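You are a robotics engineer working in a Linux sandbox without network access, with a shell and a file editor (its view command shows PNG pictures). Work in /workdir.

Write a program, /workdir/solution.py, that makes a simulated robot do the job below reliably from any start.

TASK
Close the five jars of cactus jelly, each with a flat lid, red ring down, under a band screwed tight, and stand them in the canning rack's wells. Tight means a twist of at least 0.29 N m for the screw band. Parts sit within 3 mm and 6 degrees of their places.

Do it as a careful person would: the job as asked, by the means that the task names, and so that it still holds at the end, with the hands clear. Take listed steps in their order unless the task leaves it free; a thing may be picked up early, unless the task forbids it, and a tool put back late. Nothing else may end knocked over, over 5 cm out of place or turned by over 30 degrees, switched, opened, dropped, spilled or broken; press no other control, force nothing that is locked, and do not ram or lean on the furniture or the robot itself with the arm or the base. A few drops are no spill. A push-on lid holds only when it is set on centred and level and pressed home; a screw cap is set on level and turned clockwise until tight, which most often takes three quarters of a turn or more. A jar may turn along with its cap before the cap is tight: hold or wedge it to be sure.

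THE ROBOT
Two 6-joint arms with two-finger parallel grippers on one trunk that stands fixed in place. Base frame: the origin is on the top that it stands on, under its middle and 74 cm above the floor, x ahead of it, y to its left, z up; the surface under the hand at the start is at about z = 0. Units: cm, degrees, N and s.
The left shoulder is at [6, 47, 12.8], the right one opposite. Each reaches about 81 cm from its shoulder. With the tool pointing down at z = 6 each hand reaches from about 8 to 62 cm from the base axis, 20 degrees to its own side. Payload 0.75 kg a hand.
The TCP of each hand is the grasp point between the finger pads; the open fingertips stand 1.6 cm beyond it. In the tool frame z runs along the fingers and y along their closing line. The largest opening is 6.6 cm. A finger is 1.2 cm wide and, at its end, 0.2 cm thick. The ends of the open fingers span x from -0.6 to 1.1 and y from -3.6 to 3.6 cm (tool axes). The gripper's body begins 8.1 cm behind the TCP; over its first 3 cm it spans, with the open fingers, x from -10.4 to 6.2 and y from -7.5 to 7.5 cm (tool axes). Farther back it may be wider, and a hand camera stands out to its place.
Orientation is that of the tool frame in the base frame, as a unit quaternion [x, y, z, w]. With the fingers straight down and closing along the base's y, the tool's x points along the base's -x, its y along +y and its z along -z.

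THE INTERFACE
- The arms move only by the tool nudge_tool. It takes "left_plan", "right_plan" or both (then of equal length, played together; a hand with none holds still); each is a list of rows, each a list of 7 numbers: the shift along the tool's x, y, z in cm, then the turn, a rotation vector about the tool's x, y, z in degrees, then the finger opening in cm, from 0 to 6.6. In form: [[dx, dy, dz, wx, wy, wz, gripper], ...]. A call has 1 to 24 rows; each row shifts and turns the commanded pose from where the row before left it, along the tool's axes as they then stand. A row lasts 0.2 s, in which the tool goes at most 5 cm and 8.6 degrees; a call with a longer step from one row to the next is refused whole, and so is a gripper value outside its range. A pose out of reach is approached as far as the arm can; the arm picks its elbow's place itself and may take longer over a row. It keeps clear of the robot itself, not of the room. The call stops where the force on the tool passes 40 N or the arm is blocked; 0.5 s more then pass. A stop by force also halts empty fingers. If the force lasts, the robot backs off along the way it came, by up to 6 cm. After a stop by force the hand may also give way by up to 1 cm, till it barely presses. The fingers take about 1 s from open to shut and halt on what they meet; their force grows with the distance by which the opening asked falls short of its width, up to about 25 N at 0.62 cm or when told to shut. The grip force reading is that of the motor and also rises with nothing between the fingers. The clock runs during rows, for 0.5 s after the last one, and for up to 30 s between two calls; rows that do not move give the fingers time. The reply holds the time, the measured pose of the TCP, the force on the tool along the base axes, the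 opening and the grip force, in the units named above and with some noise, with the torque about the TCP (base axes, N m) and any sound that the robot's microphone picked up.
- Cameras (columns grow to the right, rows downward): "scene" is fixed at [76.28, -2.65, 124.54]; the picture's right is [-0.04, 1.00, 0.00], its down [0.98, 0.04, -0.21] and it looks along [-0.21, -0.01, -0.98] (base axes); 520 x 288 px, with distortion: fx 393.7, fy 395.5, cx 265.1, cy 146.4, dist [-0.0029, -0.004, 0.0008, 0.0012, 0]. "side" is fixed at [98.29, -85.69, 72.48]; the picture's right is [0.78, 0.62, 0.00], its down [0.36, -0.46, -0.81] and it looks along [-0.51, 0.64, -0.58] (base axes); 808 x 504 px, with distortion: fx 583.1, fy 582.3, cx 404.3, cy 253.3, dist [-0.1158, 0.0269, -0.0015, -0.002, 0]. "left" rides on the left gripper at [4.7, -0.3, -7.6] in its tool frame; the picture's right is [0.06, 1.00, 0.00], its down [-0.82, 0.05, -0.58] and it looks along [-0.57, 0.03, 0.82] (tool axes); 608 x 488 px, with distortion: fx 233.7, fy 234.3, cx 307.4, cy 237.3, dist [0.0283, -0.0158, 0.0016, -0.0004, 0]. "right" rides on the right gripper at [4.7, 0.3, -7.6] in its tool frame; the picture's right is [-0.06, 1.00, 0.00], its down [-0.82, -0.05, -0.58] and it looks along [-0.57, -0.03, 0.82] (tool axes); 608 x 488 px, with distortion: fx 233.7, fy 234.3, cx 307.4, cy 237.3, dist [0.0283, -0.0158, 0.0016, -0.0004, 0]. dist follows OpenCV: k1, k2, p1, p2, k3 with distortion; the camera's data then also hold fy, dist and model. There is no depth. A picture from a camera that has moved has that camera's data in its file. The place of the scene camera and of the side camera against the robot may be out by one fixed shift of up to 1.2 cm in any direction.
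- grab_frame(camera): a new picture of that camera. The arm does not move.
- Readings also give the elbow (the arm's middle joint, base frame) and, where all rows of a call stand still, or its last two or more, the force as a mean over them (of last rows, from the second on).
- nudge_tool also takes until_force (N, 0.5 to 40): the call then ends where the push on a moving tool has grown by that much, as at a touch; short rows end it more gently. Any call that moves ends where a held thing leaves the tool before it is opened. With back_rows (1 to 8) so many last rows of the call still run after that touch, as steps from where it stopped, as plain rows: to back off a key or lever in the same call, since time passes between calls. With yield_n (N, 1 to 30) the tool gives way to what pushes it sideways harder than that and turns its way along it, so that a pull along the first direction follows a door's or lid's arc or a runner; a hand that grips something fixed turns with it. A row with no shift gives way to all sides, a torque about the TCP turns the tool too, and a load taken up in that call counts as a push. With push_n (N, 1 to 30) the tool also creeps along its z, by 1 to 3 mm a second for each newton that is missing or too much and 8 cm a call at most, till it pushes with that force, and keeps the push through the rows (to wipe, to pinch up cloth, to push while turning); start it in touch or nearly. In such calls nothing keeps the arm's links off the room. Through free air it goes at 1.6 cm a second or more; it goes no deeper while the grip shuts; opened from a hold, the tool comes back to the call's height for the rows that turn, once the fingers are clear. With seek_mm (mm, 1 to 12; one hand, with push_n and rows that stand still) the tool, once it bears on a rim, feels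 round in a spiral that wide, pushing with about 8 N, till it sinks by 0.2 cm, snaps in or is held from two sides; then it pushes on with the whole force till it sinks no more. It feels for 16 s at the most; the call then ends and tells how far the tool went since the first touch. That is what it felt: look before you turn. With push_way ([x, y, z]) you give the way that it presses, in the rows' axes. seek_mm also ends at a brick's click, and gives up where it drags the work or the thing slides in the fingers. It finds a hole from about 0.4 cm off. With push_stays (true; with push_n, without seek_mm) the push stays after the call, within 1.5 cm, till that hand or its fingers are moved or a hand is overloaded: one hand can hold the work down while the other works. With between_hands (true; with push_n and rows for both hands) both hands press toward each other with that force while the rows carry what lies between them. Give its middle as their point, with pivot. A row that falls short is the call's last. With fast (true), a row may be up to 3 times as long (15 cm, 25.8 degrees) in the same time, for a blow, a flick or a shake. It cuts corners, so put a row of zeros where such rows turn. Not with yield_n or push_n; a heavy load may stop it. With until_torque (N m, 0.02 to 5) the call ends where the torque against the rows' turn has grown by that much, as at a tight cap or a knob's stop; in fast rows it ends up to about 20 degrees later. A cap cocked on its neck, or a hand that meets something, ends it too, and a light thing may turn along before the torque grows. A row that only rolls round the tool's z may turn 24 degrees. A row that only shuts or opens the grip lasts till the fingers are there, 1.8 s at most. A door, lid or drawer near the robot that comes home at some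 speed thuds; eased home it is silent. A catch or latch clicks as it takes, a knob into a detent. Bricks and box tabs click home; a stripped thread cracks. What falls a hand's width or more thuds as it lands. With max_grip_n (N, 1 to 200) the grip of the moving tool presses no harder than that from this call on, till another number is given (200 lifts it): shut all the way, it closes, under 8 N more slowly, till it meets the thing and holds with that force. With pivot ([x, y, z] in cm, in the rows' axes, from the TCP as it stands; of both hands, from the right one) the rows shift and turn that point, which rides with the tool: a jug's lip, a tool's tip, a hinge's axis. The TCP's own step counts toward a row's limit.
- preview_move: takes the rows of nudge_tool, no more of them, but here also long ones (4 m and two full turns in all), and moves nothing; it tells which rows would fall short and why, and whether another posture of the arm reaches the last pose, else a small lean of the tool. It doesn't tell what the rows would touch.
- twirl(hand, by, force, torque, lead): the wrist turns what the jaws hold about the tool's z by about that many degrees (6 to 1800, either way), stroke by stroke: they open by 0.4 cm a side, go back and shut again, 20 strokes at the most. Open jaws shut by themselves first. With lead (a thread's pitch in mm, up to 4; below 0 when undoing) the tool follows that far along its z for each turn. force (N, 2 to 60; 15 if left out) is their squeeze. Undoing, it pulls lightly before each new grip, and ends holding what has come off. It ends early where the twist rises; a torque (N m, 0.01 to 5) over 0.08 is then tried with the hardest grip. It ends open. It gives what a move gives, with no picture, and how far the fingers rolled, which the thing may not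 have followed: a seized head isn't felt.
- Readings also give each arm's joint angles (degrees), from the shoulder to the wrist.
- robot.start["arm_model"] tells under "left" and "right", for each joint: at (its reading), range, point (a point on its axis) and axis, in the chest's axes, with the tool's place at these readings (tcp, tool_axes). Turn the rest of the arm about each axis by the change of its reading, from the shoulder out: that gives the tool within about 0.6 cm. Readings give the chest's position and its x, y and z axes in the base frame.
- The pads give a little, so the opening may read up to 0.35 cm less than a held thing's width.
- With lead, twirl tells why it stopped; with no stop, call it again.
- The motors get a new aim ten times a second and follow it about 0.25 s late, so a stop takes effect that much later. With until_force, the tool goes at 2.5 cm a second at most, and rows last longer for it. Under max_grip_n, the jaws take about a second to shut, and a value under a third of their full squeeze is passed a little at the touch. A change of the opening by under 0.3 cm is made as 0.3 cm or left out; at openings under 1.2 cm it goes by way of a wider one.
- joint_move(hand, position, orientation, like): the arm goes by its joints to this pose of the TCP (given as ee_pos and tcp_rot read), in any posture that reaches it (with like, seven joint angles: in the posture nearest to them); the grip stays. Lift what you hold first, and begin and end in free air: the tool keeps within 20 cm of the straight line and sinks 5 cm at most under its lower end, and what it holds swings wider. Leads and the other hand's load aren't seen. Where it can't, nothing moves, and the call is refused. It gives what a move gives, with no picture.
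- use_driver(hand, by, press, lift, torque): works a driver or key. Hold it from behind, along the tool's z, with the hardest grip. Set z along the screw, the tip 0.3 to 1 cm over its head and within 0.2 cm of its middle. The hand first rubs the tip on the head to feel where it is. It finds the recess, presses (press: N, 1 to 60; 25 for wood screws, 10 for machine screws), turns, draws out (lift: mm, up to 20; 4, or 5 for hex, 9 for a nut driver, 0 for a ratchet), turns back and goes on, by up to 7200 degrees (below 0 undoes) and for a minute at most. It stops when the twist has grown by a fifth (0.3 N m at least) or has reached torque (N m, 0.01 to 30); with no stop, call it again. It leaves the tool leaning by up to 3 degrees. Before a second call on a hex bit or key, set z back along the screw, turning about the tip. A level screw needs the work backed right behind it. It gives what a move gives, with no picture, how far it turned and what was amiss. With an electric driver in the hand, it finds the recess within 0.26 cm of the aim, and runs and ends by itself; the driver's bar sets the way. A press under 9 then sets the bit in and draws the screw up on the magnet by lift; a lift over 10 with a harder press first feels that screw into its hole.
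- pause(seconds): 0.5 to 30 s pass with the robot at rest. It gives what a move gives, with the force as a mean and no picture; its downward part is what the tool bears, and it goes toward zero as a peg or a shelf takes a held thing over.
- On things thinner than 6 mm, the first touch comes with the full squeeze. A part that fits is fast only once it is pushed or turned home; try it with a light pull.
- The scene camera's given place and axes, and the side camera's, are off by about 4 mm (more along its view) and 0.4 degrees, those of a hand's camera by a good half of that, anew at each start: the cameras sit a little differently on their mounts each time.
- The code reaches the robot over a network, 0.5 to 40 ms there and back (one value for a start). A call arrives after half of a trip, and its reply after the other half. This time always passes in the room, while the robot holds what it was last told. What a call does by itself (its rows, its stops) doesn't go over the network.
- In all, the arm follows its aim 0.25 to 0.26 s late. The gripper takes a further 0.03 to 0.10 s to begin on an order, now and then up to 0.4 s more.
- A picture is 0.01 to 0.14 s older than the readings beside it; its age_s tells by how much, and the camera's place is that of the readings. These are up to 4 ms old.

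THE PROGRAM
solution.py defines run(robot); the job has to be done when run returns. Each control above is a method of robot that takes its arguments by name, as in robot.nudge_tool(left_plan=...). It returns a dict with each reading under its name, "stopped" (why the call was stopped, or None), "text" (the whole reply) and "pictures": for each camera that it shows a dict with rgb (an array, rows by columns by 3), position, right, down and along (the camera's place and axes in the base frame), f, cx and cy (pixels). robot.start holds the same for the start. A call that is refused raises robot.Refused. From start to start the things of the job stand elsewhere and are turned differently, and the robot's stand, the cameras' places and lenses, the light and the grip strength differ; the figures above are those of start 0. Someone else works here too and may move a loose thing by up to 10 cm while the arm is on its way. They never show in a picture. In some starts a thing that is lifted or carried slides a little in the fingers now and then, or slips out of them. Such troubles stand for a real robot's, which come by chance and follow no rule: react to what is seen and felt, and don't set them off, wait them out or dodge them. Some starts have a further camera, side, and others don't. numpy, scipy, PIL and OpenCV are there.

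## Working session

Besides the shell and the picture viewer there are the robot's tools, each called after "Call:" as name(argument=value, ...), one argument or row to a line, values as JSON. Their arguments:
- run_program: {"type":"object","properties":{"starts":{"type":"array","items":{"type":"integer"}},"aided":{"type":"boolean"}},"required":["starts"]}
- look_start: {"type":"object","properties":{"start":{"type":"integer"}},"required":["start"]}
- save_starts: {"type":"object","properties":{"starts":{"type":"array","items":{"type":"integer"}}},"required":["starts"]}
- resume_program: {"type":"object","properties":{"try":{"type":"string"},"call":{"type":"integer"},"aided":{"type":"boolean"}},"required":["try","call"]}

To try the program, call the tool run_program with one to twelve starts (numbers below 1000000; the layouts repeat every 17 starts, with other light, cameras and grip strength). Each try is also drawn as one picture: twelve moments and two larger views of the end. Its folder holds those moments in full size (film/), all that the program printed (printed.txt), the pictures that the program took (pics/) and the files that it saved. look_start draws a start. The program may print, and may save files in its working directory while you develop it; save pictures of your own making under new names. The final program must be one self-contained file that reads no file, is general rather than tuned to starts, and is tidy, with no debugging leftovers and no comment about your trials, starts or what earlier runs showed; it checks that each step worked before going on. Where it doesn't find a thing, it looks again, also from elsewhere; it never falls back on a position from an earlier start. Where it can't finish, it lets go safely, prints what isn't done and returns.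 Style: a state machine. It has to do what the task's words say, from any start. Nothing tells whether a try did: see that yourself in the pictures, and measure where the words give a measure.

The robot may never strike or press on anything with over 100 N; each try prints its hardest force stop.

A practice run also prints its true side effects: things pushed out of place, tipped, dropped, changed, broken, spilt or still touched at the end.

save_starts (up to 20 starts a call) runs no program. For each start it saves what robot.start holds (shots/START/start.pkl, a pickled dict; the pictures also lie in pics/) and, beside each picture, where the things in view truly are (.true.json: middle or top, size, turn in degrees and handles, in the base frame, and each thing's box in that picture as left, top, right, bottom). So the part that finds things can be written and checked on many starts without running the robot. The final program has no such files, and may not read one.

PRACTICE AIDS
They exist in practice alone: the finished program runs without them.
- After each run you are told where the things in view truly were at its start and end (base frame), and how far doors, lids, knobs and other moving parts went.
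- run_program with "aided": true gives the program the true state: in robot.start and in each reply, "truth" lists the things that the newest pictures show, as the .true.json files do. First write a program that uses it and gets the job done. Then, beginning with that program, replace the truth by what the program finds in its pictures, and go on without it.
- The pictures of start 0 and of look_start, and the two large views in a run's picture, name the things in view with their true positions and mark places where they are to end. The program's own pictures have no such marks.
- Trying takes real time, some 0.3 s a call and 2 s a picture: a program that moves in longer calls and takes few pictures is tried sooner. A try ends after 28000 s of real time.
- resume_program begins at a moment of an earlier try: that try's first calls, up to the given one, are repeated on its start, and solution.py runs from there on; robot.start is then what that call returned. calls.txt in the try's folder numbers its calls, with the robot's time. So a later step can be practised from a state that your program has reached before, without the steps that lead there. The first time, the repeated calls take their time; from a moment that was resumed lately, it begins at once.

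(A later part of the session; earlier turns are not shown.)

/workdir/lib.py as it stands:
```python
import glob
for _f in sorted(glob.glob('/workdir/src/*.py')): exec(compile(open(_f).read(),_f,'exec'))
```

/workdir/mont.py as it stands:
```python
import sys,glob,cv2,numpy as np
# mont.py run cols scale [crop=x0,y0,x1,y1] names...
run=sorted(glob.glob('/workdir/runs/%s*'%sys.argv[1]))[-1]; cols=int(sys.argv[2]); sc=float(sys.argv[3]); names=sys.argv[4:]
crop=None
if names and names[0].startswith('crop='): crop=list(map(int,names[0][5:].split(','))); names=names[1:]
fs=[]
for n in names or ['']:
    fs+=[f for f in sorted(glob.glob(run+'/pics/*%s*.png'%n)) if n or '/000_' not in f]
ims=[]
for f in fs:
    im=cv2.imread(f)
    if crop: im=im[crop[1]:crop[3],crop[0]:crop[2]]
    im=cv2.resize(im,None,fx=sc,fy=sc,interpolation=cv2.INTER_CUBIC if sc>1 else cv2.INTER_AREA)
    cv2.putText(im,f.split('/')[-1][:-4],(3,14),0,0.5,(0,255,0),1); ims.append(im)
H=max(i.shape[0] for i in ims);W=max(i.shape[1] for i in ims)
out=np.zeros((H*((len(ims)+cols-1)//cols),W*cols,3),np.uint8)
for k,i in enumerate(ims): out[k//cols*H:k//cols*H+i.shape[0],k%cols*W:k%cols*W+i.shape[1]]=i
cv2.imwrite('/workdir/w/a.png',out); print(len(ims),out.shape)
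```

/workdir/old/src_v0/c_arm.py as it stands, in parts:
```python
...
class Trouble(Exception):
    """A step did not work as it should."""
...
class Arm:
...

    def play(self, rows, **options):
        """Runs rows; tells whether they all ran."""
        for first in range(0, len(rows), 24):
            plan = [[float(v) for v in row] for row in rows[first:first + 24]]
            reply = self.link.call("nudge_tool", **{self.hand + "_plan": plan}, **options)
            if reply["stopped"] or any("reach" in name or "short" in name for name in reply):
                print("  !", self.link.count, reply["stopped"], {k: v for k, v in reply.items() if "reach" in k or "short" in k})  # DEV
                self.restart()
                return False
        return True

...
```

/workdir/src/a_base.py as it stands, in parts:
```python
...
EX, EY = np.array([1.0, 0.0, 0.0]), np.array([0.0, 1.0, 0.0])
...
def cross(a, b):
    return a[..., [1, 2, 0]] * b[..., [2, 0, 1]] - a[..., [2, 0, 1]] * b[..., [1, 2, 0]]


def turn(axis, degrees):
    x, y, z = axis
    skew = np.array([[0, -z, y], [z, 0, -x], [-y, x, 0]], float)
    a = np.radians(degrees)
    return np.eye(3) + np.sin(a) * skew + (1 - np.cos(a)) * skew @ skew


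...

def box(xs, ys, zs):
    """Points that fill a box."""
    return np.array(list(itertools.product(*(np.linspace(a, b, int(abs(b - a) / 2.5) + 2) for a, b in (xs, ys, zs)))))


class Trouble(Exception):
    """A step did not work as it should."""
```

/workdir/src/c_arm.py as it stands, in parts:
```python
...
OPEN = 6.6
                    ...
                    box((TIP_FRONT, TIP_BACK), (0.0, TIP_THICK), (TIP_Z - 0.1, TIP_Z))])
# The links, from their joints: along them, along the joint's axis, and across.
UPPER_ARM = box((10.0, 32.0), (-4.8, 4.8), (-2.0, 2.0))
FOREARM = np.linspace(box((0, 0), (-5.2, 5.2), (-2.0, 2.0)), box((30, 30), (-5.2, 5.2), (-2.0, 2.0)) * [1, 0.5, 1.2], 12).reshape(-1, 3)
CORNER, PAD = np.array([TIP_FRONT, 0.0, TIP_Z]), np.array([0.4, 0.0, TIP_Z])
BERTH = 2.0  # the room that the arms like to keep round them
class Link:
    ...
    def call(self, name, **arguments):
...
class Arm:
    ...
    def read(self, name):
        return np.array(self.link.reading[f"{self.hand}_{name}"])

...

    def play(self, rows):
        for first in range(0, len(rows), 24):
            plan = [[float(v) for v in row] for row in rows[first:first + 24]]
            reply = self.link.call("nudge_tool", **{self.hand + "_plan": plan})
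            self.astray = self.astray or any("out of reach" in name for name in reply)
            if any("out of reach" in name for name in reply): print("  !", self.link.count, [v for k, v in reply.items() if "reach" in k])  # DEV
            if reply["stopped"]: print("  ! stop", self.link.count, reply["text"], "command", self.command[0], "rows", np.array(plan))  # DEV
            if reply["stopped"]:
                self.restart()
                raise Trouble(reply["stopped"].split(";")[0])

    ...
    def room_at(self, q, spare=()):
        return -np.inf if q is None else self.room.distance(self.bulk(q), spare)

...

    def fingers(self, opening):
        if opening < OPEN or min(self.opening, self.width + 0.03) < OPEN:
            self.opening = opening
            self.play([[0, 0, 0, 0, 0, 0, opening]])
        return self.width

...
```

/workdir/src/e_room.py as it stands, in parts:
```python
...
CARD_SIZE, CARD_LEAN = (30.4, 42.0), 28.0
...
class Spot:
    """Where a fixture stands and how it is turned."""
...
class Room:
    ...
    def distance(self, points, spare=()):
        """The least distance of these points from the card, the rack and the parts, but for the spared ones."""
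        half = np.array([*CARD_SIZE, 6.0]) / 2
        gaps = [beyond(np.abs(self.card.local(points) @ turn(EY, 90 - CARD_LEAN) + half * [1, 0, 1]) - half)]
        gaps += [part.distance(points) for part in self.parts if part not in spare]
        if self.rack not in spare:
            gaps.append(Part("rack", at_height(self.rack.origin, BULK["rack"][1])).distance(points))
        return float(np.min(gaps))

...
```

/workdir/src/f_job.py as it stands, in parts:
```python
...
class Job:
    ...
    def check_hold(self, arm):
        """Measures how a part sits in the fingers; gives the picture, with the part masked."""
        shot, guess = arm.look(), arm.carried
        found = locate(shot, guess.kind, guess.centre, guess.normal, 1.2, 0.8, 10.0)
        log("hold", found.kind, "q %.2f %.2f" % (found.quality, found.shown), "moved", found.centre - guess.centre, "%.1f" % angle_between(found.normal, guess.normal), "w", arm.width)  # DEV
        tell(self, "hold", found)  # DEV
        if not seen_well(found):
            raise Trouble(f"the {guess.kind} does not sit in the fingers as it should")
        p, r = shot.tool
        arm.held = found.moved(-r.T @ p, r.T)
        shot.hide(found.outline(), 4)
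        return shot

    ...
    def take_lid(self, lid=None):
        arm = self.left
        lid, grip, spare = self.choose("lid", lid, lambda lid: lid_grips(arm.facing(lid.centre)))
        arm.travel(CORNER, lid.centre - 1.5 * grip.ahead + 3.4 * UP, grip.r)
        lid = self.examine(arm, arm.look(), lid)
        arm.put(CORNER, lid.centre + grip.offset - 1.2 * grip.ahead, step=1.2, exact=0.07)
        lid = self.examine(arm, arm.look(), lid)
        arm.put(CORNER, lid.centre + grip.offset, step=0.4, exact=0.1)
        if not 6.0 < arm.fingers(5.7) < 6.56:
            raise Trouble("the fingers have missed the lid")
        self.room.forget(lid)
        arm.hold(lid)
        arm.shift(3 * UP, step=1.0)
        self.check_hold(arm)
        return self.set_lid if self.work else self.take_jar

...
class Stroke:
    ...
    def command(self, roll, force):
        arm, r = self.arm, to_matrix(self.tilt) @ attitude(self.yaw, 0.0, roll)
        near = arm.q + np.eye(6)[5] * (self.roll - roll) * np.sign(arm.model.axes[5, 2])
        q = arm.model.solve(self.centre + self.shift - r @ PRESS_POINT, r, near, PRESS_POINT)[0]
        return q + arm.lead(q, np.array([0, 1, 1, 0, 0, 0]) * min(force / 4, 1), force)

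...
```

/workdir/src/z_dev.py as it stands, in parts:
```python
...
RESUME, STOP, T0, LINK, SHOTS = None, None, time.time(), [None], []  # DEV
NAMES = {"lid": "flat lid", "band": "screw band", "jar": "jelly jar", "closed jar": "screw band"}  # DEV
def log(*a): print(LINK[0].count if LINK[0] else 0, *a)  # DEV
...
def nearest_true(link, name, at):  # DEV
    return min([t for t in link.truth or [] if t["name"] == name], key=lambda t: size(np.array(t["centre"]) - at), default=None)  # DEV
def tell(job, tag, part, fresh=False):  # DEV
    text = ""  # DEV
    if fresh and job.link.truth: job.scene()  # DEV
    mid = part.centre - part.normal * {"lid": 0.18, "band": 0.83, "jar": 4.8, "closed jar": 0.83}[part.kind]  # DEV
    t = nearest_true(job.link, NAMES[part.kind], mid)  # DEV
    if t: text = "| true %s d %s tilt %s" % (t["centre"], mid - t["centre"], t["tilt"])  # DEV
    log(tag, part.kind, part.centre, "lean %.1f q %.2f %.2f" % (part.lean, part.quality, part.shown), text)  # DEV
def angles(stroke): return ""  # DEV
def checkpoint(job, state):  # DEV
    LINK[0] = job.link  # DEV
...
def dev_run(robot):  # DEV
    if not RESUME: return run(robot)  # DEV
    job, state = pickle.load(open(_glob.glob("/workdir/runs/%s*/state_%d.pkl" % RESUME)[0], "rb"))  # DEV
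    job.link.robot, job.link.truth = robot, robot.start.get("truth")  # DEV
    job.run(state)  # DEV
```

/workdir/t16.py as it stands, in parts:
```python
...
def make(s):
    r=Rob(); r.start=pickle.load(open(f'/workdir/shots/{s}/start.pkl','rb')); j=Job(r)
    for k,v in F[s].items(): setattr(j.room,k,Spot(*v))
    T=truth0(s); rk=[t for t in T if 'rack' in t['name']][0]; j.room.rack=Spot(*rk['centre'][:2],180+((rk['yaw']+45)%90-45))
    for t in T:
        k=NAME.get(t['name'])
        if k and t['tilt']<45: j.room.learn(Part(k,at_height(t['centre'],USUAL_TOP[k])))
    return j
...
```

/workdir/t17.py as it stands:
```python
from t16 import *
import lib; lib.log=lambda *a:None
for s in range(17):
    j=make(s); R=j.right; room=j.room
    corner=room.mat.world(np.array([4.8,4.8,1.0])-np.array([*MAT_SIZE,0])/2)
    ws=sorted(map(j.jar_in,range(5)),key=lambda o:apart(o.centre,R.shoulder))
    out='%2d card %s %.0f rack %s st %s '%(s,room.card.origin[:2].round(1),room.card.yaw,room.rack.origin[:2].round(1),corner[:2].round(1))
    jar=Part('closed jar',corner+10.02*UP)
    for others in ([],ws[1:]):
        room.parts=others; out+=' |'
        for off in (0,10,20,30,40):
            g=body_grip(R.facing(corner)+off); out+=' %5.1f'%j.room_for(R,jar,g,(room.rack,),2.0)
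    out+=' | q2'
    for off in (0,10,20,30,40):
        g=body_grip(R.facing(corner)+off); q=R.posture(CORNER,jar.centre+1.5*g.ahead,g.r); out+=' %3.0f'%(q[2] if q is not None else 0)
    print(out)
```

```bash
cd /workdir && python3 - <<'EOF'
s=open('src/a_base.py').read()
s=s.replace('''

def box(xs, ys, zs):
    """Points that fill a box."""
    return np.array(list(itertools.product(*(np.linspace(a, b, int(abs(b - a) / 2.5) + 2) for a, b in (xs, ys, zs)))))
''','''
def box(xs, ys, zs, step=2.5):
    """Points that fill a box."""
    return np.array(list(itertools.product(*(np.linspace(a, b, int(np.ceil(abs(b - a) / step)) + 1) for a, b in (xs, ys, zs)))))
''')
open('src/a_base.py','w').write(s)
s=open('src/c_arm.py').read()
old=s[s.index('# The links, from'):s.index('CORNER, PAD =')]
new='''# The links' undersides, from their joints: toward the next joint, along the joint's axis, and up.
UPPER_ARM = np.vstack([box((12.0, 30.0), (-2.2, 2.2), (-1.4, -1.4), 1.2), box((28.3, 28.3), (-4.7, 4.7), (-7.6, -1.4), 1.2)]) @ turn(EY, 11.3)
FOREARM = np.vstack([box((0.0, 6.0), (-5.1, 5.1), (-1.7, -1.7), 1.5), box((7.5, 30.0), (-2.4, 2.4), (-2.2, -2.2), 1.6)])
'''
s=s.replace(old,new)
open('src/c_arm.py','w').write(s)
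s=open('src/e_room.py').read()
s=s.replace("half = np.array([*CARD_SIZE, 6.0]) / 2","half = np.array([*CARD_SIZE, 1.0]) / 2")
open('src/e_room.py','w').write(s)
EOF
cat > t18.py <<'EOF'
from t16 import *
print(UPPER_ARM[-3:],len(UPPER_ARM),len(FOREARM))
j=make(14); j.room.parts=[]
for c in (j.room.card,Spot(31.6,-16.85,1.375)):
  j.room.card=c
  for q in ([58,47.7,27.3,0,40,0],[45,42.5,30,0,40,0],[68,48.1,29.1,0,40,0],[58,45,28,0,40,0]): print(q,round(j.right.room_at(np.array(q,float)),2))
j=make(3); j.room.parts=[]
for q in ([63.1, 51.0, 34.8, 2.3, 54.9, -4.6],[63.6,46.95,32.93,2.69,60.18,-4.86]): print(q,round(j.right.room_at(np.array(q,float)),2))
EOF
python3 t18.py; python3 t17.py
```

```text
[[28.43  4.7   2.15]
 [28.23  4.7   3.16]
 [28.03  4.7   4.17]] 143 104
[58, 47.7, 27.3, 0, 40, 0] -0.2
[45, 42.5, 30, 0, 40, 0] 0.3
[68, 48.1, 29.1, 0, 40, 0] -0.17
[58, 45, 28, 0, 40, 0] 0.63
[58, 47.7, 27.3, 0, 40, 0] -0.13
[45, 42.5, 30, 0, 40, 0] 0.18
[68, 48.1, 29.1, 0, 40, 0] -0.1
[58, 45, 28, 0, 40, 0] 0.63
[63.1, 51.0, 34.8, 2.3, 54.9, -4.6] 0.06
[63.6, 46.95, 32.93, 2.69, 60.18, -4.86] 0.36
 0 card [25.8 -2.5] -2 rack [45.5 -4. ] st [36.8 17.4]  |   1.6   2.6   3.4   3.7  -inf |   0.4   0.4   1.2  -0.2  -inf | q2  37  35   0   0   0
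 1 card [ 28.8 -14.4] -2 rack [ 51. -10.] st [40.5 11.4]  |   1.1   0.9   0.4  -0.3  -0.3 |   1.1   0.9   0.4  -0.3  -0.3 | q2  58  57  53  46  34
 2 card [30.  -5.2] -9 rack [55.5 -9. ] st [43.2 11.4]  |   3.2   4.0   4.9   5.5   5.6 |   3.2   2.2   1.2   1.0   1.7 | q2  51  49  45  35   0
 3 card [26.8 -2. ] 1 rack [52.1 -4.1] st [36.5 16.9]  |   0.4   1.1   1.9   2.4  -inf |   0.4   1.1   1.9   2.4  -inf | q2  41  39  32   0   0
 4 card [32.1 -4.4] 1 rack [48.2 -8.7] st [39.6 11.3]  |   1.6   2.2   1.8   1.3   0.8 |   0.1  -0.6   0.0   0.5  -1.2 | q2  60  59  55  49  38
 5 card [ 31.6 -11.9] 7 rack [ 48.9 -11.1] st [41.8 12.7]  |   0.7   0.7   0.5  -0.3  -0.4 |   0.7   0.7   0.5  -0.3  -0.4 | q2  49  47  42  32   0
 6 card [28.8 -9.6] 2 rack [50.8 -7.8] st [39.5 13. ]  |   1.7   2.2   1.9   0.8   0.3 |   1.7   1.5   0.9   0.8   0.3 | q2  53  52  48  39   0
 7 card [31.  -9.9] -3 rack [ 49.3 -11.5] st [40.3 11.7]  |   1.9   2.3   2.2   2.2   1.6 |   1.9   2.0   1.9   2.1   0.5 | q2  57  56  52  44  31
 8 card [ 30.8 -12. ] 6 rack [54.5 -9.8] st [41.4 11.3]  |   1.8   1.8   1.8   0.9  -0.3 |   1.8   1.8   1.8   0.9  -0.3 | q2  56  54  50  43  29
 9 card [27.  -4.4] 0 rack [44.7 -3.4] st [34.9 18.7]  |  -0.2   0.2   1.0   1.1  -inf |  -0.2   0.2   1.0   0.5  -inf | q2  33  30   0   0   0
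10 card [ 29.3 -13.6] 6 rack [ 54.2 -10.1] st [39.9 13. ]  |   1.4   0.9   0.0  -0.2  -0.4 |   1.4   0.9   0.0  -0.2  -0.4 | q2  52  51  46  38   0
11 card [32.7  0.5] 0 rack [ 53.7 -10.9] st [42.5  9.7]  |   2.0   2.1   2.4   3.1   3.3 |   2.0   2.0   1.0   0.9   1.6 | q2  60  58  55  48  37
12 card [29.8 -8. ] -12 rack [50.8 -9.2] st [41.6 10.9]  |   2.9   3.5   4.3   5.4   6.5 |   0.9  -0.1   0.0   0.4  -0.2 | q2  57  56  52  45  32
13 card [ 29.5 -11.4] -2 rack [57.1 -9.4] st [41.4 10.3]  |   2.8   3.3   2.6   1.6   1.2 |   2.8   3.3   2.6   1.6   1.2 | q2  60  58  55  48  37
14 card [ 31.5 -16.2] 1 rack [52.3 -9.3] st [42.9 10. ]  |   2.0   1.3   0.5  -0.2  -0.5 |   0.6  -0.5  -0.6  -0.2  -0.5 | q2  58  56  52  45  33
15 card [29.8  6.2] 2 rack [47.9 -4.5] st [37.8 14.5]  |   2.3   3.3   3.6   3.9   4.1 |   0.4  -0.6  -0.5   0.3  -0.6 | q2  51  49  45  36   0
16 card [29.9 -6. ] -5 rack [ 48.7 -11.3] st [39.8  9.6]  |   3.4   3.9   4.4   4.5   4.8 |   0.7   0.3   0.3   0.8  -0.6 | q2  66  65  61  56  47
```

```bash
cd /workdir && python3 - <<'EOF'
s=open('src/z_dev.py').read()
s=s.replace('''    job.run(state)  # DEV
''','''    if EDIT: state = EDIT(job) or state  # DEV
    job.run(state)  # DEV
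EDIT = None  # DEV
''')
s=s.replace('''def angles(stroke): return ""  # DEV
''','''def angles(stroke):  # DEV
    link = stroke.arm.link  # DEV
    if not link.truth or not WATCH: return ""  # DEV
    link.call("grab_frame", camera="side" if "side" in WATCH else "scene")  # DEV
    j, b = nearest_true(link, "jelly jar", stroke.centre), nearest_true(link, "screw band", stroke.centre)  # DEV
    return "jar %s %s band %s %s" % (j["centre"], j["yaw"], b["centre"], b["yaw"])  # DEV
WATCH = ""  # DEV
''')
open('src/z_dev.py','w').write(s)
EOF
cat > dv.sh <<'EOF'
#!/bin/bash
# dv.sh [resume-run call] [STOP] [extra code] : writes the development stub
cat > /workdir/solution.py <<EOT
import sys; sys.path.insert(0,'/workdir')
import lib
from lib import *
lib.RESUME=$([ -n "$1" ] && [ "$1" != - ] && echo "('$1',$2)" || echo None)
lib.STOP=${3:-None}
$4
def run(robot):
    try: lib.dev_run(robot)
    except SystemExit: pass
EOT
EOF
./dv.sh 048 95 None "lib.WATCH='scene'
def edit(job): job.station=np.array([36.7,6.5,0.0])
lib.EDIT=edit"; cat shots/3/pics/000_scene.true.json | head -c 600
```

```text
{"time_s": 0.0, "things": [{"name": "canning rack", "centre": [52.1, -4.1, 1.9], "size": [24.8, 24.8, 3.8], "yaw": 3.0, "tilt": 0, "foot_top_z": [0.0, 3.8], "box": [234, 114, 303, 183]}, {"name": "jelly jar", "centre": [50.8, -49.0, 5.8], "size": [6.8, 6.8, 9.6], "yaw": 145.0, "tilt": 0, "foot_top_z": [1.0, 10.6], "box": [121, 165, 151, 192]}, {"name": "flat lid", "centre": [59.4, 18.0, 2.4], "size": [6.7, 6.7, 0.4], "yaw": 93.0, "tilt": 0, "foot_top_z": [2.2, 2.6], "box": [326, 138, 345, 156]}, {"name": "jelly jar", "centre": [61.6, -28.0, 5.8], "size": [6.8, 6.8, 9.6], "yaw": 7.0, "tilt": 0,
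```

Call:
resume_program(
  try="048_start3",
  call=95,
  aided=true,
)

```text
start 3: the program ran to its end; ended at 195 s after 20 calls; force stops 0; side effects: none; picture: runs/051_start3/film.png
truly, at the start (base frame, cm): canning rack middle [52.1, -4.1, 1.9], turned 3.0 degrees; jelly jar middle [50.8, -49.0, 5.8], turned 145.0 degrees; flat lid middle [59.4, 18.0, 2.4], turned 93.0 degrees; jelly jar middle [61.6, -28.0, 5.8], turned 7.0 degrees; flat lid middle [58.8, 28.4, 2.4], turned 93.0 degrees; jelly jar middle [61.4, -47.4, 5.8], turned 71.0 degrees; flat lid middle [58.3, 38.8, 2.4], turned 93.0 degrees; jelly jar middle [34.2, -26.4, 5.8], turned 8.0 degrees; flat lid middle [57.7, 49.2, 2.4], turned 93.0 degrees; jelly jar middle [46.3, -23.2, 5.8], turned 15.0 degrees; flat lid middle [48.1, 22.6, 2.4], turned 93.0 degrees; screw band middle [37.4, 16.8, 1.8], turned 93.0 degrees; screw band middle [34.0, 27.2, 1.8], turned -111.0 degrees; screw band middle [36.3, 37.6, 1.8], turned 93.0 degrees; screw band middle [32.9, 47.8, 1.8], turned 4.0 degrees; screw band middle [47.0, 43.4, 1.8], turned 93.0 degrees
truly, at the end (base frame, cm): canning rack middle [52.1, -4.1, 1.9], turned 3.0 degrees; jelly jar middle [50.8, -49.0, 5.8], turned 145.0 degrees; flat lid middle [59.4, 18.0, 2.4], turned 93.0 degrees; jelly jar middle [61.6, -28.0, 5.8], turned 7.0 degrees; flat lid middle [58.8, 28.4, 2.4], turned 93.0 degrees; jelly jar middle [61.4, -47.4, 5.8], turned 71.0 degrees; flat lid middle [58.3, 38.8, 2.4], turned 93.0 degrees; jelly jar middle [34.2, -26.4, 5.8], turned 8.0 degrees; flat lid middle [57.7, 49.2, 2.4], turned 93.0 degrees; jelly jar middle [36.5, 5.7, 4.8], turned 36.0 degrees; flat lid middle [31.9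, -5.4, 0.4], turned -43.0 degrees; screw band middle [45.6, 31.6, 1.8], turned 119.0 degrees; screw band middle [34.0, 27.2, 1.8], turned -111.0 degrees; screw band middle [36.3, 37.6, 1.8], turned 93.0 degrees; screw band middle [32.9, 47.8, 1.8], turned 4.0 degrees; screw band middle [47.0, 43.4, 1.8], turned 93.0 degrees
95 == bring_jar t 162 real 0
106 == inspect_station t 184 real 38
108 station shows jar off 0.11 rise -0.15 lean 0.0
108 top jar [36.68  6.4   9.45] lean 0.0 q 0.87 0.95 | true [36.2, 5.7, 4.8] d [ 0.47  0.69 -0.15] tilt 0
108 == set_lid t 188 real 45
110 hold lid q 0.67 0.93 moved [ 0.15 -0.02 -0.09] 0.6 w 6.23
110 hold lid [37.66  5.12 12.97] lean 0.6 q 0.67 0.93 | true [37.2, 4.4, 12.9] d [ 0.46  0.72 -0.11] tilt 1
110 under it [ 0.02  0.02 -0.  ] q 0.90 0.68
  ! stop 115 t: 195.4
left_ee_pos: [35.74, 7.51, 11.03]
left_tcp_rot: [0.42, 0.891, -0.088, 0.146]
left_contact_force: [-2.2, 2.5, 2.1]
left_ft_torque: [0.0, -0.12, 0.03]
left_gripper_width: 5.52
left_finger_force: 4.5
left_joint angles: [52.5, 16.9, 0.0, 92.3, 1.6, 51.2, 1.2]
left_elbow: [14.8, 35.5, 39.82]
right_ee_pos: [35.91, -47.95, 25.03]
right_tcp_rot: [-0.037, 0.991, 0.033, 0.126]
right_contact_force: [2.5, 0.8, 2.5]
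right_ft_torque: [0.0, 0.14, -0.06]
right_gripper_width: 6.6
right_finger_force: 0.0
right_joint angles: [-5.5, -20.4, 0.0, 107.8, 5.7, 78.8, -10.2]
right_elbow: [1.2, -46.52, 42.99]
left joints allow a turn about the tool's z of: [170.0, -170.0]
chest position: [-0.0, -0.0, 12.79]
chest axes: [[1.0, 0.0, 0.0001], [0.0, 1.0, 0.0], [-0.0001, 0.0, 1.0]]
stopped in row 4 (left hand): the held thing left the tool; the commanded pose is now the measured one command [35.47  7.49  9.56] rows [[ 0.22 -0.16  0.59  0.06  0.65  0.19  5.7 ]
 [ 0.12  0.01  0.31 -0.07  0.1  -0.02  5.7 ]
 [ 0.12  0.01  0.31 -0.07  0.1  -0.02  5.7 ]
 [ 0.12  0.01  0.31 -0.07  0.1  -0.02  5.7 ]]
Trouble: stopped in row 4 (left hand): the held thing left the tool
```

```bash
cd /workdir && ls old runs | tr '\n' ' '; tail -8 runs/051*/calls.txt; python3 mont.py 051 2 1 left; grep -n "lid" exp.py | head -40
```

```text
old: exp.py src_v0  runs: 002_start0 003_start0 004_start0 005_start1 005_start2 006_start1 006_start12 006_start8 007_start0 008_start2 009_start0 009_start1 010_start0 010_start1 010_start8 011_start0 012_start0 013_start0 014_start0 015_start17 015_start34 015_start51 015_start68 015_start85 016_start0 017_start0 018_start0 019_start0 020_start0 021_start0 022_start0 023_start0 024_start0 025_start0 025_start102 025_start17 025_start34 026_start0 026_start102 027_start0 028_start0 029_start0 030_start0 031_start0 032_start0 033_start0 034_start0 035_start0 036_start0 037_start0 038_start0 039_start0 040_start0 041_start0 041_start1 041_start2 042_start0 043_start0 044_start0 045_start0 046_start3 047_start3 048_start3 049_start3 050_start14 051_start3 108 188.3 s grab_frame
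109 190.1 s nudge_tool
110 190.1 s grab_frame
111 191.6 s nudge_tool
112 192.4 s nudge_tool
113 193.1 s nudge_tool
114 193.8 s nudge_tool
115 195.4 s nudge_tool
2 (488, 1216, 3)
4:NAME={'flat lid':'lid','screw band':'band','jelly jar':'jar'}
37:    def left_survey(s): return s.survey(s.L,[(40,25,2,28,0,0,0),(42,40,2,26,0,60,0),(48,35,2,24,0,130,0),(48,30,2,24,10,60,0),(56,32,2,26,25,0,0),(48,30,2,24,15,-60,0),(45,35,2,24,0,-130,0),(42,30,2,22,20,-60,40),(45,28,2,22,25,0,-30)],('lid','band'))
75:def take_lid(b,a,c,pitch=20,off=.85):
77:    put(a,CORNER,at_height(c,6)-off*f,r); c=b.see(a,'lid',c,reach=2.5).centre
79:    put(a,CORNER,g-.8*f+.2*UP,r,step=1.5); put(a,CORNER,g,r,exact=.06); b.see(a,'lid',c,reach=.6)
80:    a.fingers(5.9); b.show(a,'lid closed'); a.shift(3*UP,step=1); o=b.see(a,'lid',c+3*UP,reach=1,lean=10); return in_tool(b.shot,o)
94:def take_lid(b,a,c,pitch=20,off=.7):
96:    put(a,CORNER,at_height(c,6)-1.5*f,r); c=b.see(a,'lid',c,reach=2.5).centre
98:    put(a,CORNER,g-1.1*f,r,step=1.5,exact=.07); put(a,CORNER,g,r,step=.4,learn=False); b.see(a,'lid',c,reach=.6)
99:    a.fingers(5.9); b.show(a,'lid closed'); a.shift(3*UP,step=1); o=b.see(a,'lid',c+3*UP,reach=1,lean=10); return in_tool(b.shot,o)
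100:def take_lid(b,a,c,pitch=20,off=.5):
102:    put(a,CORNER,at_height(c,6)-1.5*f,r); c=b.see(a,'lid',c,reach=2.5).centre
104:    put(a,CORNER,g-1.2*f,r,step=1.5,exact=.07); put(a,CORNER,g,r,step=.4,exact=.1); b.see(a,'lid',c,reach=.6)
105:    a.fingers(5.7); b.show(a,'lid closed'); a.shift(3*UP,step=1); o=b.see(a,'lid',c+3*UP,reach=1,lean=10); assert a.width>6; return in_tool(b.shot,o)
```

View /workdir/w/a.png

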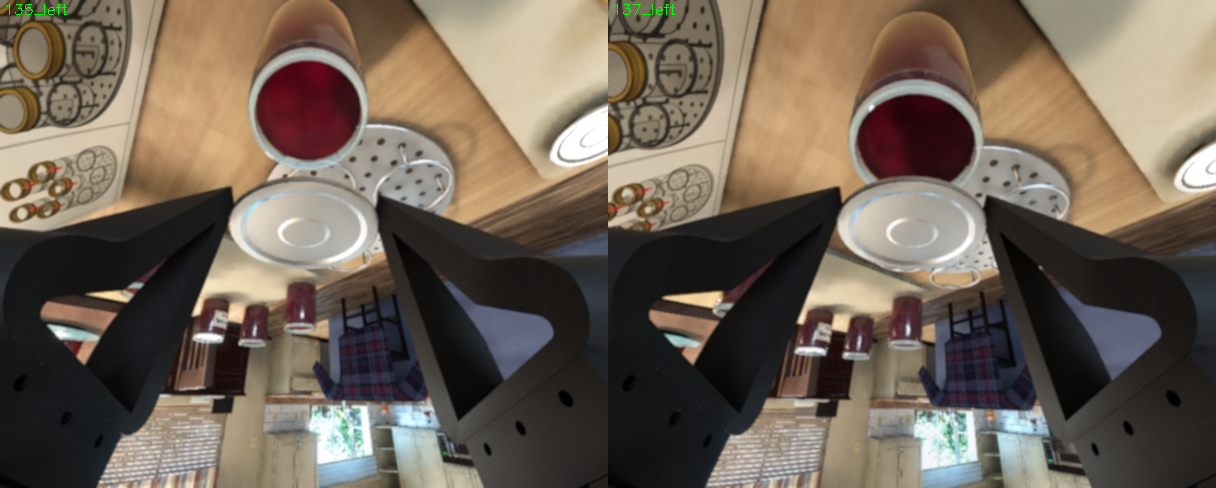

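```bash
cd /workdir && sed -n 100,140p exp.py | cut -c1-330; grep -l "set_lid\|put_lid\|place_lid" runs/*/solution.py; for r in 019 020 021 022 023 024 025_start0; do echo == $r; grep -i "lid" runs/$r*/printed.txt | cut -c1-200 | head -12; done
```

```text
def take_lid(b,a,c,pitch=20,off=.5):
    yaw=a.facing(c); r=attitude(yaw,pitch); f=heading(yaw)
    put(a,CORNER,at_height(c,6)-1.5*f,r); c=b.see(a,'lid',c,reach=2.5).centre
    g=c-off*f-.6*UP
    put(a,CORNER,g-1.2*f,r,step=1.5,exact=.07); put(a,CORNER,g,r,step=.4,exact=.1); b.see(a,'lid',c,reach=.6)
    a.fingers(5.7); b.show(a,'lid closed'); a.shift(3*UP,step=1); o=b.see(a,'lid',c+3*UP,reach=1,lean=10); assert a.width>6; return in_tool(b.shot,o)
def closed_pick(b,a,c,pitch=65,h=6.8,tilt=10,push=.25,say=None):
    yaw=a.facing(c); f=heading(yaw); r=attitude(yaw,pitch); lat=heading(yaw+90)
    g=c-(10.02-h)*UP-.78*f
    put(a,CORNER,g-3*f+3*UP,r); put(a,CORNER,g-1.0*f,r,exact=.06); say('before'); b.link.call('grab_frame',camera='right'); print(g); put(a,CORNER,g-.5*f,r,step=.3); say('near'); put(a,CORNER,g+push*f,r,step=.3,learn=False); say('touch'); b.link.call('grab_frame',camera='right')
    a.fingers(5.7); say('closed')
    p,R=a.pose; foot=np.array([.78,0,-h]); foot=p+R@CORNER+.78*f-h*UP; held=((foot-p)@R,UP@R)
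    edge=(foot+3.39*f-p)@R; r=turn(lat,tilt)@r
    put(a,edge,foot+3.39*f+.3*UP,r,step=.5,spin_step=2.5); say('tilted'); a.load=4; a.shift(4.5*UP,step=1.2); say('lifted')
    return held
def hold_pose(a,held,w,d,tilt,pitch):
    yaw=a.facing(w); r=attitude(yaw,pitch-tilt); n=r@held[1]
    return w-d*n,r
== 019
== 020
54 see lid [48.21 22.44  2.58] [0.   0.01 1.  ] q 0.84 1.00 in tool [0.35 0.12 5.27]
62 see lid [48.55 22.59  2.58] [-0.    0.01  1.  ] q 0.67 0.97 in tool [-0.26 -0.22  2.25]
63 lid closed l p [47.74 23.45  4.48] z [ 0.32 -0.19 -0.93] F [-0.6  0.2  1.3] T [-0.06 -0.07  0.  ] w 5.85 0.1 
65 see lid [47.81 23.3   5.32] [0.03 0.05 1.  ] q 0.12 0.93 in tool [ 0.43 -0.04  1.9 ]
7 lid [37.32 16.59 17.71] [0.   0.01 1.  ] 0.19 jar [37.23 17.19 10.83] [0.01 0.   1.  ] 0.93 0.66
5 lid [37.64 16.71 15.61] [-0.02 -0.    1.  ] 0.14 jar [37.23 17.21 10.79] [0.01 0.01 1.  ] 0.86 0.61
3.5 lid [37.44 16.57 14.08] [-0.01 -0.01  1.  ] 0.17 jar [37.23 17.19 10.78] [0.01 0.   1.  ] 0.91 0.54
2 lid [36.86 17.63 12.71] [0. 0. 1.] 0.13 jar [37.22 17.23 10.84] [ 0. -0.  1.] 0.92 0.15
1 lid [36.98 16.93 11.47] [ 0.01 -0.    1.  ] 0.14 jar [37.   17.38 10.62] [0.01 0.   1.  ] 0.62 0.20
92 lid down l p [36.39 18.9  13.77] z [ 0.28 -0.22 -0.93] F [-0.6 -1.2  2.7] T [ 0.16  0.07 -0.05] w 5.85 0.1 
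     T lid [48.6, 22.4, 2.4] yaw 84.0 tilt 0 
97 see lid [37.39 17.03 10.36] [-0.01  0.01  1.  ] q 0.39 1.00 in tool [-0.26 -0.91  8.21]
== 021
== 022
== 023
== 024
== 025_start0
```

```bash
cd /workdir && grep -l "take_lid" runs/*/solution.py | tr '\n' ' '; for f in $(grep -l "take_lid" runs/0[23]*/solution.py | tail -2); do echo $f; cat $f | cut -c1-260; grep -i lid $(dirname $f)/printed.txt | cut -c1-200 | head -30; done
```

```text
runs/013_start0/solution.py runs/019_start0/solution.py runs/020_start0/solution.py runs/027_start0/solution.py runs/028_start0/solution.py runs/029_start0/solution.py runs/028_start0/solution.py
import sys; sys.path.insert(0,'/workdir')
from exp import *
def run(robot):
    b=Lab(robot,saved=True); a=b.L; a.restart(); a.go(a.pose[0]+3*UP)
    c=np.array([37.25,17.22,10.8])
    l=np.array([59.3,27.5,2.58]); put(a,CORNER,at_height(l,14),attitude(a.facing(l),20)); held=take_lid(b,a,l); print(held)
    a.shift(11*UP); r=attitude(a.facing(c),20); f=heading(a.facing(c))
    for ab in (5,3.5,1):
        on_top(b,a,held,c,r,ab,exact=.08); sh=a.look(); p,R=sh.tool; o=locate(sh,'lid',p+R@held[0],R@held[1],reach=.4); held=in_tool(sh,o); hide_held(sh,held,3.4,.4); j=locate(sh,'jar',c,reach=.6); print(ab,'lid',o.centre,o.normal,'%.2f'%o.quality,'jar',j.cent
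        if ab==3.5: c=j.centre
    on_top(b,a,held,c,r,.7,exact=.05,step=.4); on_top(b,a,held,c,r,.3,step=.2); b.show(a,'lid down'); b.see(a,'lid',c,reach=.6);b.tell('lid',c,True); a.fingers(6.6); b.see(a,'lid',c,reach=.6); a.shift(-1*f,step=.5); a.shift(4*UP); c=b.see(a,'lid',c,reach=1).ce
    l=np.array([37.4,38.2,2.65]); a.shift(2*UP); put(a,CORNER,at_height(l,15),attitude(a.facing(l),15)); held=pinch_band(b,a,l); print(held); a.shift(12*UP); r=attitude(a.facing(c),15)
    for ab in (6,4,2.5):
        on_top(b,a,held,c,r,ab,exact=.08); sh=a.look(); p,R=sh.tool; o=locate(sh,'band',p+R@held[0],R@held[1],reach=.4); held=in_tool(sh,o); j=locate(sh,'lid',c,reach=.6); print(ab,'band',o.centre,o.normal,'%.2f'%o.quality,'lid',j.centre,j.normal,'%.2f %.2f'%(
    on_top(b,a,held,c,r,2,exact=.05,step=.4); print('CALL',b.link.count)
    for ab in (1.5,1.1,.8,.5):
        on_top(b,a,held,c,r,ab,step=.2,learn=False); b.show(a,ab); b.tell('band',c,True)
    a.fingers(2.); b.tell('band',c,True); a.shift(4*UP,step=1); b.see(a,'band',c,reach=1); b.tell('band',c,True); b.tell('lid',c); b.tell('jar',c[:2])
    print(b.link.count)
5 see lid [59.25 27.54  2.48] [-0.    0.01  1.  ] q 0.77 1.00 in tool [-0.02  0.24  5.45]
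13 see lid [59.34 27.33  2.5 ] [-0.01  0.01  1.  ] q 0.58 0.98 in tool [-1.33  0.13  1.26]
14 lid closed l p [57.87 27.82  3.2 ] z [ 0.32 -0.12 -0.94] F [-9.6  2.2  0.5] T [-0.1  -0.09  0.1 ] w 5.85 0.0 
16 see lid [58.73 26.85  4.56] [ 0.02 -0.03  1.  ] q 0.20 0.88 in tool [-0.71 -0.6   1.78]
5 lid [37.48 17.2  15.81] [-0.01  0.01  1.  ] 0.16 jar [37.27 17.33 10.77] [0.01 0.01 1.  ] 0.95 0.60
3.5 lid [37.41 17.07 14.9 ] [-0.01  0.01  1.  ] 0.16 jar [37.25 17.34 10.79] [0.01 0.   1.  ] 0.88 0.57
1 lid [37.18 17.16 11.32] [ 0.01 -0.02  1.  ] 0.20 jar [37.27 17.32 10.82] [-0. -0.  1.] 0.78 0.14
38 lid down l p [36.32 18.85 12.46] z [ 0.24 -0.26 -0.93] F [-0.6 -1.2  2.9] T [0.09 0.08 0.05] w 5.85 0.1 
39 see lid [37.46 17.19 10.27] [-0.02  0.    1.  ] q 0.28 0.96 in tool [-1.11 -0.25  2.8 ]
     T lid [48.2, 22.3, 2.4] yaw 89.0 tilt 0 
42 see lid [37.49 17.14 10.26] [-0.02  0.    1.  ] q 0.27 0.99 in tool [-1.17 -0.25  2.77]
45 see lid [37.42 17.17 10.33] [-0.02  0.02  1.  ] q 0.35 1.00 in tool [-0.47 -0.15  7.12]
     T lid [48.2, 22.3, 2.4] yaw 89.0 tilt 0 
6 band [37.32 17.12 16.39] [-0.01 -0.01  1.  ] 0.58 lid [37.45 17.21 10.21] [-0.02  0.01  1.  ] 0.34 1.00
4 band [37.23 17.24 14.19] [ 0.01 -0.    1.  ] 0.76 lid [37.29 17.23 10.58] [ 0.01 -0.01  1.  ] 0.24 0.88
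2.5 band [37.38 17.06 12.86] [0.   0.01 1.  ] 0.71 lid [37.41 17.28 10.26] [ 0.   -0.04  1.  ] 0.26 0.82
     T lid [48.2, 22.3, 2.4] yaw 89.0 tilt 0 
runs/029_start0/solution.py
import sys; sys.path.insert(0,'/workdir')
from exp import *
def run(robot):
    b=Lab(robot,saved=True); a=b.L; a.restart(); a.go(a.pose[0]+3*UP)
    c=np.array([37.25,17.22,10.8])
    l=np.array([59.3,27.5,2.58]); put(a,CORNER,at_height(l,14),attitude(a.facing(l),20)); held=take_lid(b,a,l); print(held)
    a.shift(11*UP); r=attitude(a.facing(c),20); f=heading(a.facing(c))
    for ab in (5,3.5,1):
        on_top(b,a,held,c,r,ab,exact=.08); sh=a.look(); p,R=sh.tool; o=locate(sh,'lid',p+R@held[0],R@held[1],reach=.4); held=in_tool(sh,o); hide_held(sh,held,3.4,.4); j=locate(sh,'jar',c,reach=.6); print(ab,'lid',o.centre,o.normal,'%.2f'%o.quality,'jar',j.cent
        if ab==3.5: c=j.centre
    on_top(b,a,held,c,r,.7,exact=.05,step=.4); on_top(b,a,held,c,r,.3,step=.2); b.show(a,'lid down'); b.see(a,'lid',c,reach=.6);b.tell('lid',c,True); a.fingers(6.6); b.see(a,'lid',c,reach=.6); a.shift(-1*f,step=.5); a.shift(4*UP); c=b.see(a,'lid',c,reach=1).ce
    l=np.array([37.4,38.2,2.65]); a.shift(2*UP); put(a,CORNER,at_height(l,15),attitude(a.facing(l),15)); held=pinch_band(b,a,l); print(held); a.shift(12*UP); r=attitude(a.facing(c),15)
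    for ab in (6,4,2.5):
        on_top(b,a,held,c,r,ab,exact=.08); sh=a.look(); p,R=sh.tool; o=locate(sh,'band',p+R@held[0],R@held[1],reach=.4); held=in_tool(sh,o); j=locate(sh,'lid',c,reach=.6); print(ab,'band',o.centre,o.normal,'%.2f'%o.quality,'lid',j.centre,j.normal,'%.2f %.2f'%(
    on_top(b,a,held,c,r,2,exact=.05,step=.4); print('CALL',b.link.count)
    for ab in (1.5,1.1,.8,.5):
        on_top(b,a,held,c,r,ab,step=.2,learn=False); b.show(a,ab); b.tell('band',c,True)
    a.fingers(2.); b.tell('band',c,True); a.shift(4*UP,step=1); b.see(a,'band',c,reach=1); b.tell('band',c,True); b.tell('lid',c); b.tell('jar',c[:2])
    print(b.link.count)
5 see lid [59.26 27.54  2.47] [-0.    0.01  1.  ] q 0.75 1.00 in tool [-0.    0.24  5.47]
11 see lid [59.29 27.46  2.55] [-0.01  0.    1.  ] q 0.63 0.95 in tool [-0.87  0.04  1.2 ]
12 lid closed l p [58.17 27.87  3.31] z [ 0.31 -0.11 -0.94] F [0.6 0.3 1.3] T [ 0.01  0.12 -0.08] w 6.36 24.3 
14 see lid [59.16 27.37  4.99] [-0.01  0.    1.  ] q 0.70 0.93 in tool [-0.88  0.    1.19]
5 lid [37.2  17.17 15.81] [ 0.01 -0.01  1.  ] 0.74 jar [37.27 17.3  10.77] [0.01 0.   1.  ] 0.95 0.57
3.5 lid [37.14 17.15 14.35] [0. 0. 1.] 0.70 jar [37.29 17.32 10.74] [ 0.01 -0.    1.  ] 0.94 0.49
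1 lid [37.2  17.25 11.8 ] [ 0.01 -0.    1.  ] 0.70 jar [37.28 17.33 10.85] [0. 0. 1.] 0.82 0.17
34 lid down l p [36.4  18.25 11.99] z [ 0.24 -0.23 -0.94] F [-2.1  2.   6.2] T [0.12 0.04 0.03] w 6.36 24.7 
35 see lid [37.22 17.33 11.21] [-0.  0.  1.] q 0.72 0.94 in tool [-0.91  0.    1.21]
     T lid [37.2, 17.2, 10.9] yaw 64.0 tilt 0 
38 see lid [37.27 17.3  10.93] [-0.  0.  1.] q 0.63 0.95 in tool [-0.82  0.01  1.47]
41 see lid [37.25 17.3  10.94] [ 0. -0.  1.] q 0.84 1.00 in tool [-0.52  0.11  5.4 ]
     T lid [37.2, 17.2, 10.6] yaw 64.0 tilt 0 
6 band [37.08 17.28 17.05] [-0.01  0.01  1.  ] 0.78 lid [37.21 17.32 10.94] [ 0. -0.  1.] 0.50 1.00
4 band [37.17 17.27 15.06] [-0.    0.02  1.  ] 0.81 lid [37.24 17.29 10.97] [ 0. -0.  1.] 0.53 0.95
2.5 band [37.23 17.13 13.58] [-0.    0.01  1.  ] 0.72 lid [37.28 17.3  10.91] [-0.01 -0.01  1.  ] 0.44 0.81
     T lid [36.8, 17.1, 10.6] yaw 64.0 tilt 0 
```

```bash
cd /workdir && python3 - <<'EOF'
s=open('src/c_arm.py').read()
s=s.replace('''    def play(self, rows):''','''    def play(self, rows, **options):''')
s=s.replace('''**{self.hand + "_plan": plan})''','''**{self.hand + "_plan": plan}, **options)''')
s=s.replace('''    def fingers(self, opening):
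        if opening < OPEN or min(self.opening, self.width + 0.03) < OPEN:
            self.opening = opening
            self.play([[0, 0, 0, 0, 0, 0, opening]])
''','''    def fingers(self, opening, force=200.0):
        if opening < OPEN or min(self.opening, self.width + 0.03) < OPEN:
            self.opening = opening
            self.play([[0, 0, 0, 0, 0, 0, opening]], max_grip_n=force)
''')
s=s.replace('''print("  ! stop", self.link.count, reply["text"], "command", self.command[0], "rows", np.array(plan))''','''print("  ! stop", self.link.count, [l for l in reply["text"].split("\\n") if l.startswith(self.hand + "_") and l[len(self.hand) + 1] in "ecg" or ":" not in l[:22]], len(plan))''')
open('src/c_arm.py','w').write(s)
s=open('src/f_job.py').read()
s=s.replace("arm.fingers(5.7) < 6.56:\n            raise Trouble(\"the fingers have missed the lid\")","arm.fingers(5.7, 6.0) < 6.7:\n            raise Trouble(\"the fingers have missed the lid\")")
s=s.replace('''"w", arm.width)  # DEV
        tell(self, "hold"''','''"w", arm.width, arm.read("finger_force"), "ahead/up", ((found.centre - shot.tool[0] - shot.tool[1] @ CORNER) @ np.array([cross(shot.tool[1][:, 1], UP), UP]).T))  # DEV
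        tell(self, "hold"''')
open('src/f_job.py','w').write(s)
EOF
./dv.sh 046 64 None "lib.WATCH='scene'
def edit(job): job.station=np.array([36.7,6.5,0.0])
lib.EDIT=edit"
```

```text
(no output)
```

Call:
resume_program(
  try="046_start3",
  call=64,
  aided=true,
)

```text
start 3: the program ran to its end; ended at 214 s after 71 calls; force stops 0; side effects: cj jar4 is still touched; picture: runs/052_start3/film.png
truly, at the start (base frame, cm): canning rack middle [52.1, -4.1, 1.9], turned 3.0 degrees; jelly jar middle [50.8, -49.0, 5.8], turned 145.0 degrees; flat lid middle [59.4, 18.0, 2.4], turned 93.0 degrees; jelly jar middle [61.6, -28.0, 5.8], turned 7.0 degrees; flat lid middle [58.8, 28.4, 2.4], turned 93.0 degrees; jelly jar middle [61.4, -47.4, 5.8], turned 71.0 degrees; flat lid middle [58.3, 38.8, 2.4], turned 93.0 degrees; jelly jar middle [34.2, -26.4, 5.8], turned 8.0 degrees; flat lid middle [57.7, 49.2, 2.4], turned 93.0 degrees; jelly jar middle [46.3, -23.2, 5.8], turned 15.0 degrees; flat lid middle [48.1, 22.6, 2.4], turned 93.0 degrees; screw band middle [37.4, 16.8, 1.8], turned 93.0 degrees; screw band middle [34.0, 27.2, 1.8], turned -111.0 degrees; screw band middle [36.3, 37.6, 1.8], turned 93.0 degrees; screw band middle [32.9, 47.8, 1.8], turned 4.0 degrees; screw band middle [47.0, 43.4, 1.8], turned 93.0 degrees
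truly, at the end (base frame, cm): canning rack middle [52.1, -4.1, 1.9], turned 3.0 degrees; jelly jar middle [50.8, -49.0, 5.8], turned 145.0 degrees; flat lid middle [59.4, 18.0, 2.4], turned 93.0 degrees; jelly jar middle [61.6, -28.0, 5.8], turned 7.0 degrees; flat lid middle [58.8, 28.4, 2.4], turned 93.0 degrees; jelly jar middle [61.4, -47.4, 5.8], turned 71.0 degrees; flat lid middle [58.3, 38.8, 2.4], turned 93.0 degrees; jelly jar middle [34.2, -26.4, 5.8], turned 8.0 degrees; flat lid middle [57.7, 49.2, 2.4], turned 93.0 degrees; jelly jar middle [37.1, 6.6, 6.2], turned 45.0 degrees; flat lid middle [30.9, 1.1, 0.2], turned 2.0 degrees; screw band middle [45.6, 31.6, 1.8], turned 119.0 degrees; screw band middle [34.0, 27.2, 1.8], turned -111.0 degrees; screw band middle [36.3, 37.6, 1.8], turned 93.0 degrees; screw band middle [32.9, 47.8, 1.8], turned 4.0 degrees; screw band middle [47.0, 43.4, 1.8], turned 93.0 degrees
64 == take_lid t 129 real 0
67 examine lid [48.24 23.6   2.61] lean 0.6 q 0.82 1.00 | true [48.1, 22.6, 2.4] d [0.13 1.   0.03] tilt 0
74 examine lid [48.27 23.59  2.61] lean 0.6 q 0.72 1.00 | true [48.1, 22.6, 2.4] d [0.17 0.98 0.03] tilt 0
80 hold lid q 0.76 0.93 moved [ 0.23 -0.07  0.05] 0.1 w 6.35 8.3 ahead/up [0.73 0.74]
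80 hold lid [48.66 23.41  5.82] lean 0.8 q 0.76 0.93 | true [48.5, 22.4, 5.6] d [0.16 1.   0.04] tilt 0
80 == take_jar t 144 real 17
83 examine jar [ 46.63 -22.12  10.51] lean 1.2 q 0.82 1.00 | true [46.3, -23.2, 5.8] d [ 0.36  1.17 -0.09] tilt 0
95 == bring_jar t 163 real 44
107 == inspect_station t 185 real 81
109 station shows jar off 0.12 rise -0.15 lean 0.1
109 top jar [36.75  6.39  9.45] lean 0.1 q 0.86 1.00 | true [36.3, 5.7, 4.8] d [ 0.46  0.7  -0.15] tilt 0
109 == set_lid t 189 real 87
112 hold lid q 0.70 0.93 moved [ 0.03  0.08 -0.07] 0.4 w 6.35 8.1 ahead/up [0.75 0.73]
112 hold lid [37.66  5.3  12.84] lean 0.4 q 0.70 0.93 | true [37.2, 4.6, 12.8] d [ 0.46  0.7  -0.14] tilt 0
112 under it [-0.02  0.04 -0.01] q 0.89 0.65
123 == inspect_station t 203 real 109
125 station shows lid off 2.48 rise 0.39 lean 0.2
125 top lid [38.32  4.46  9.84] lean 0.2 q 0.80 1.00 | true [37.9, 3.7, 9.8] d [ 0.43  0.76 -0.14] tilt 0
125 == take_lid t 205 real 111
127 examine lid [38.35  4.49  9.83] lean 0.3 q 0.76 1.00 | true [37.9, 3.7, 9.8] d [ 0.45  0.79 -0.15] tilt 0
130 examine lid [38.35  4.45  9.87] lean 0.8 q 0.74 1.00 | true [37.9, 3.6, 9.8] d [ 0.45  0.85 -0.11] tilt 0
135 hold lid q 0.16 0.97 moved [ 0.02 -0.26 -1.03] 1.5 w 6.51 7.5 ahead/up [ 1.09 -0.35]
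135 hold lid [38.73  5.27  9.95] lean 5.3 q 0.16 0.97 | true [30.9, 1.1, 0.2] d [7.82 4.18 9.58] tilt 180
Trouble: the lid does not sit in the fingers as it should
```

```bash
cd /workdir && cat >> src/z_dev.py <<'EOF'
def trace(job, arm, kind):  # DEV
    inner = arm.play  # DEV
    def play(rows, **options):  # DEV
        inner(rows, **options)  # DEV
        F, (p, r) = arm.read("contact_force"), arm.pose  # DEV
        job.link.call("grab_frame", camera=arm.hand)  # DEV
        t = nearest_true(job.link, NAMES[kind], p)  # DEV
        log("   ~ corner", p + r @ CORNER, "F", F, "w", arm.width, arm.read("finger_force"), "rows", len(rows), t and (t["centre"], t["tilt"]))  # DEV
    arm.play = play  # DEV
EOF
./dv.sh 052 109 "lambda j,n:n=='inspect_station'" "
import lib
def edit(job):
    inner=lib.checkpoint
    def cp(job,state):
        job.left.__dict__.pop('play',None); inner(job,state); trace(job,job.left,'lid')
    lib.checkpoint=cp
lib.EDIT=edit"
```

```text
(no output)
```

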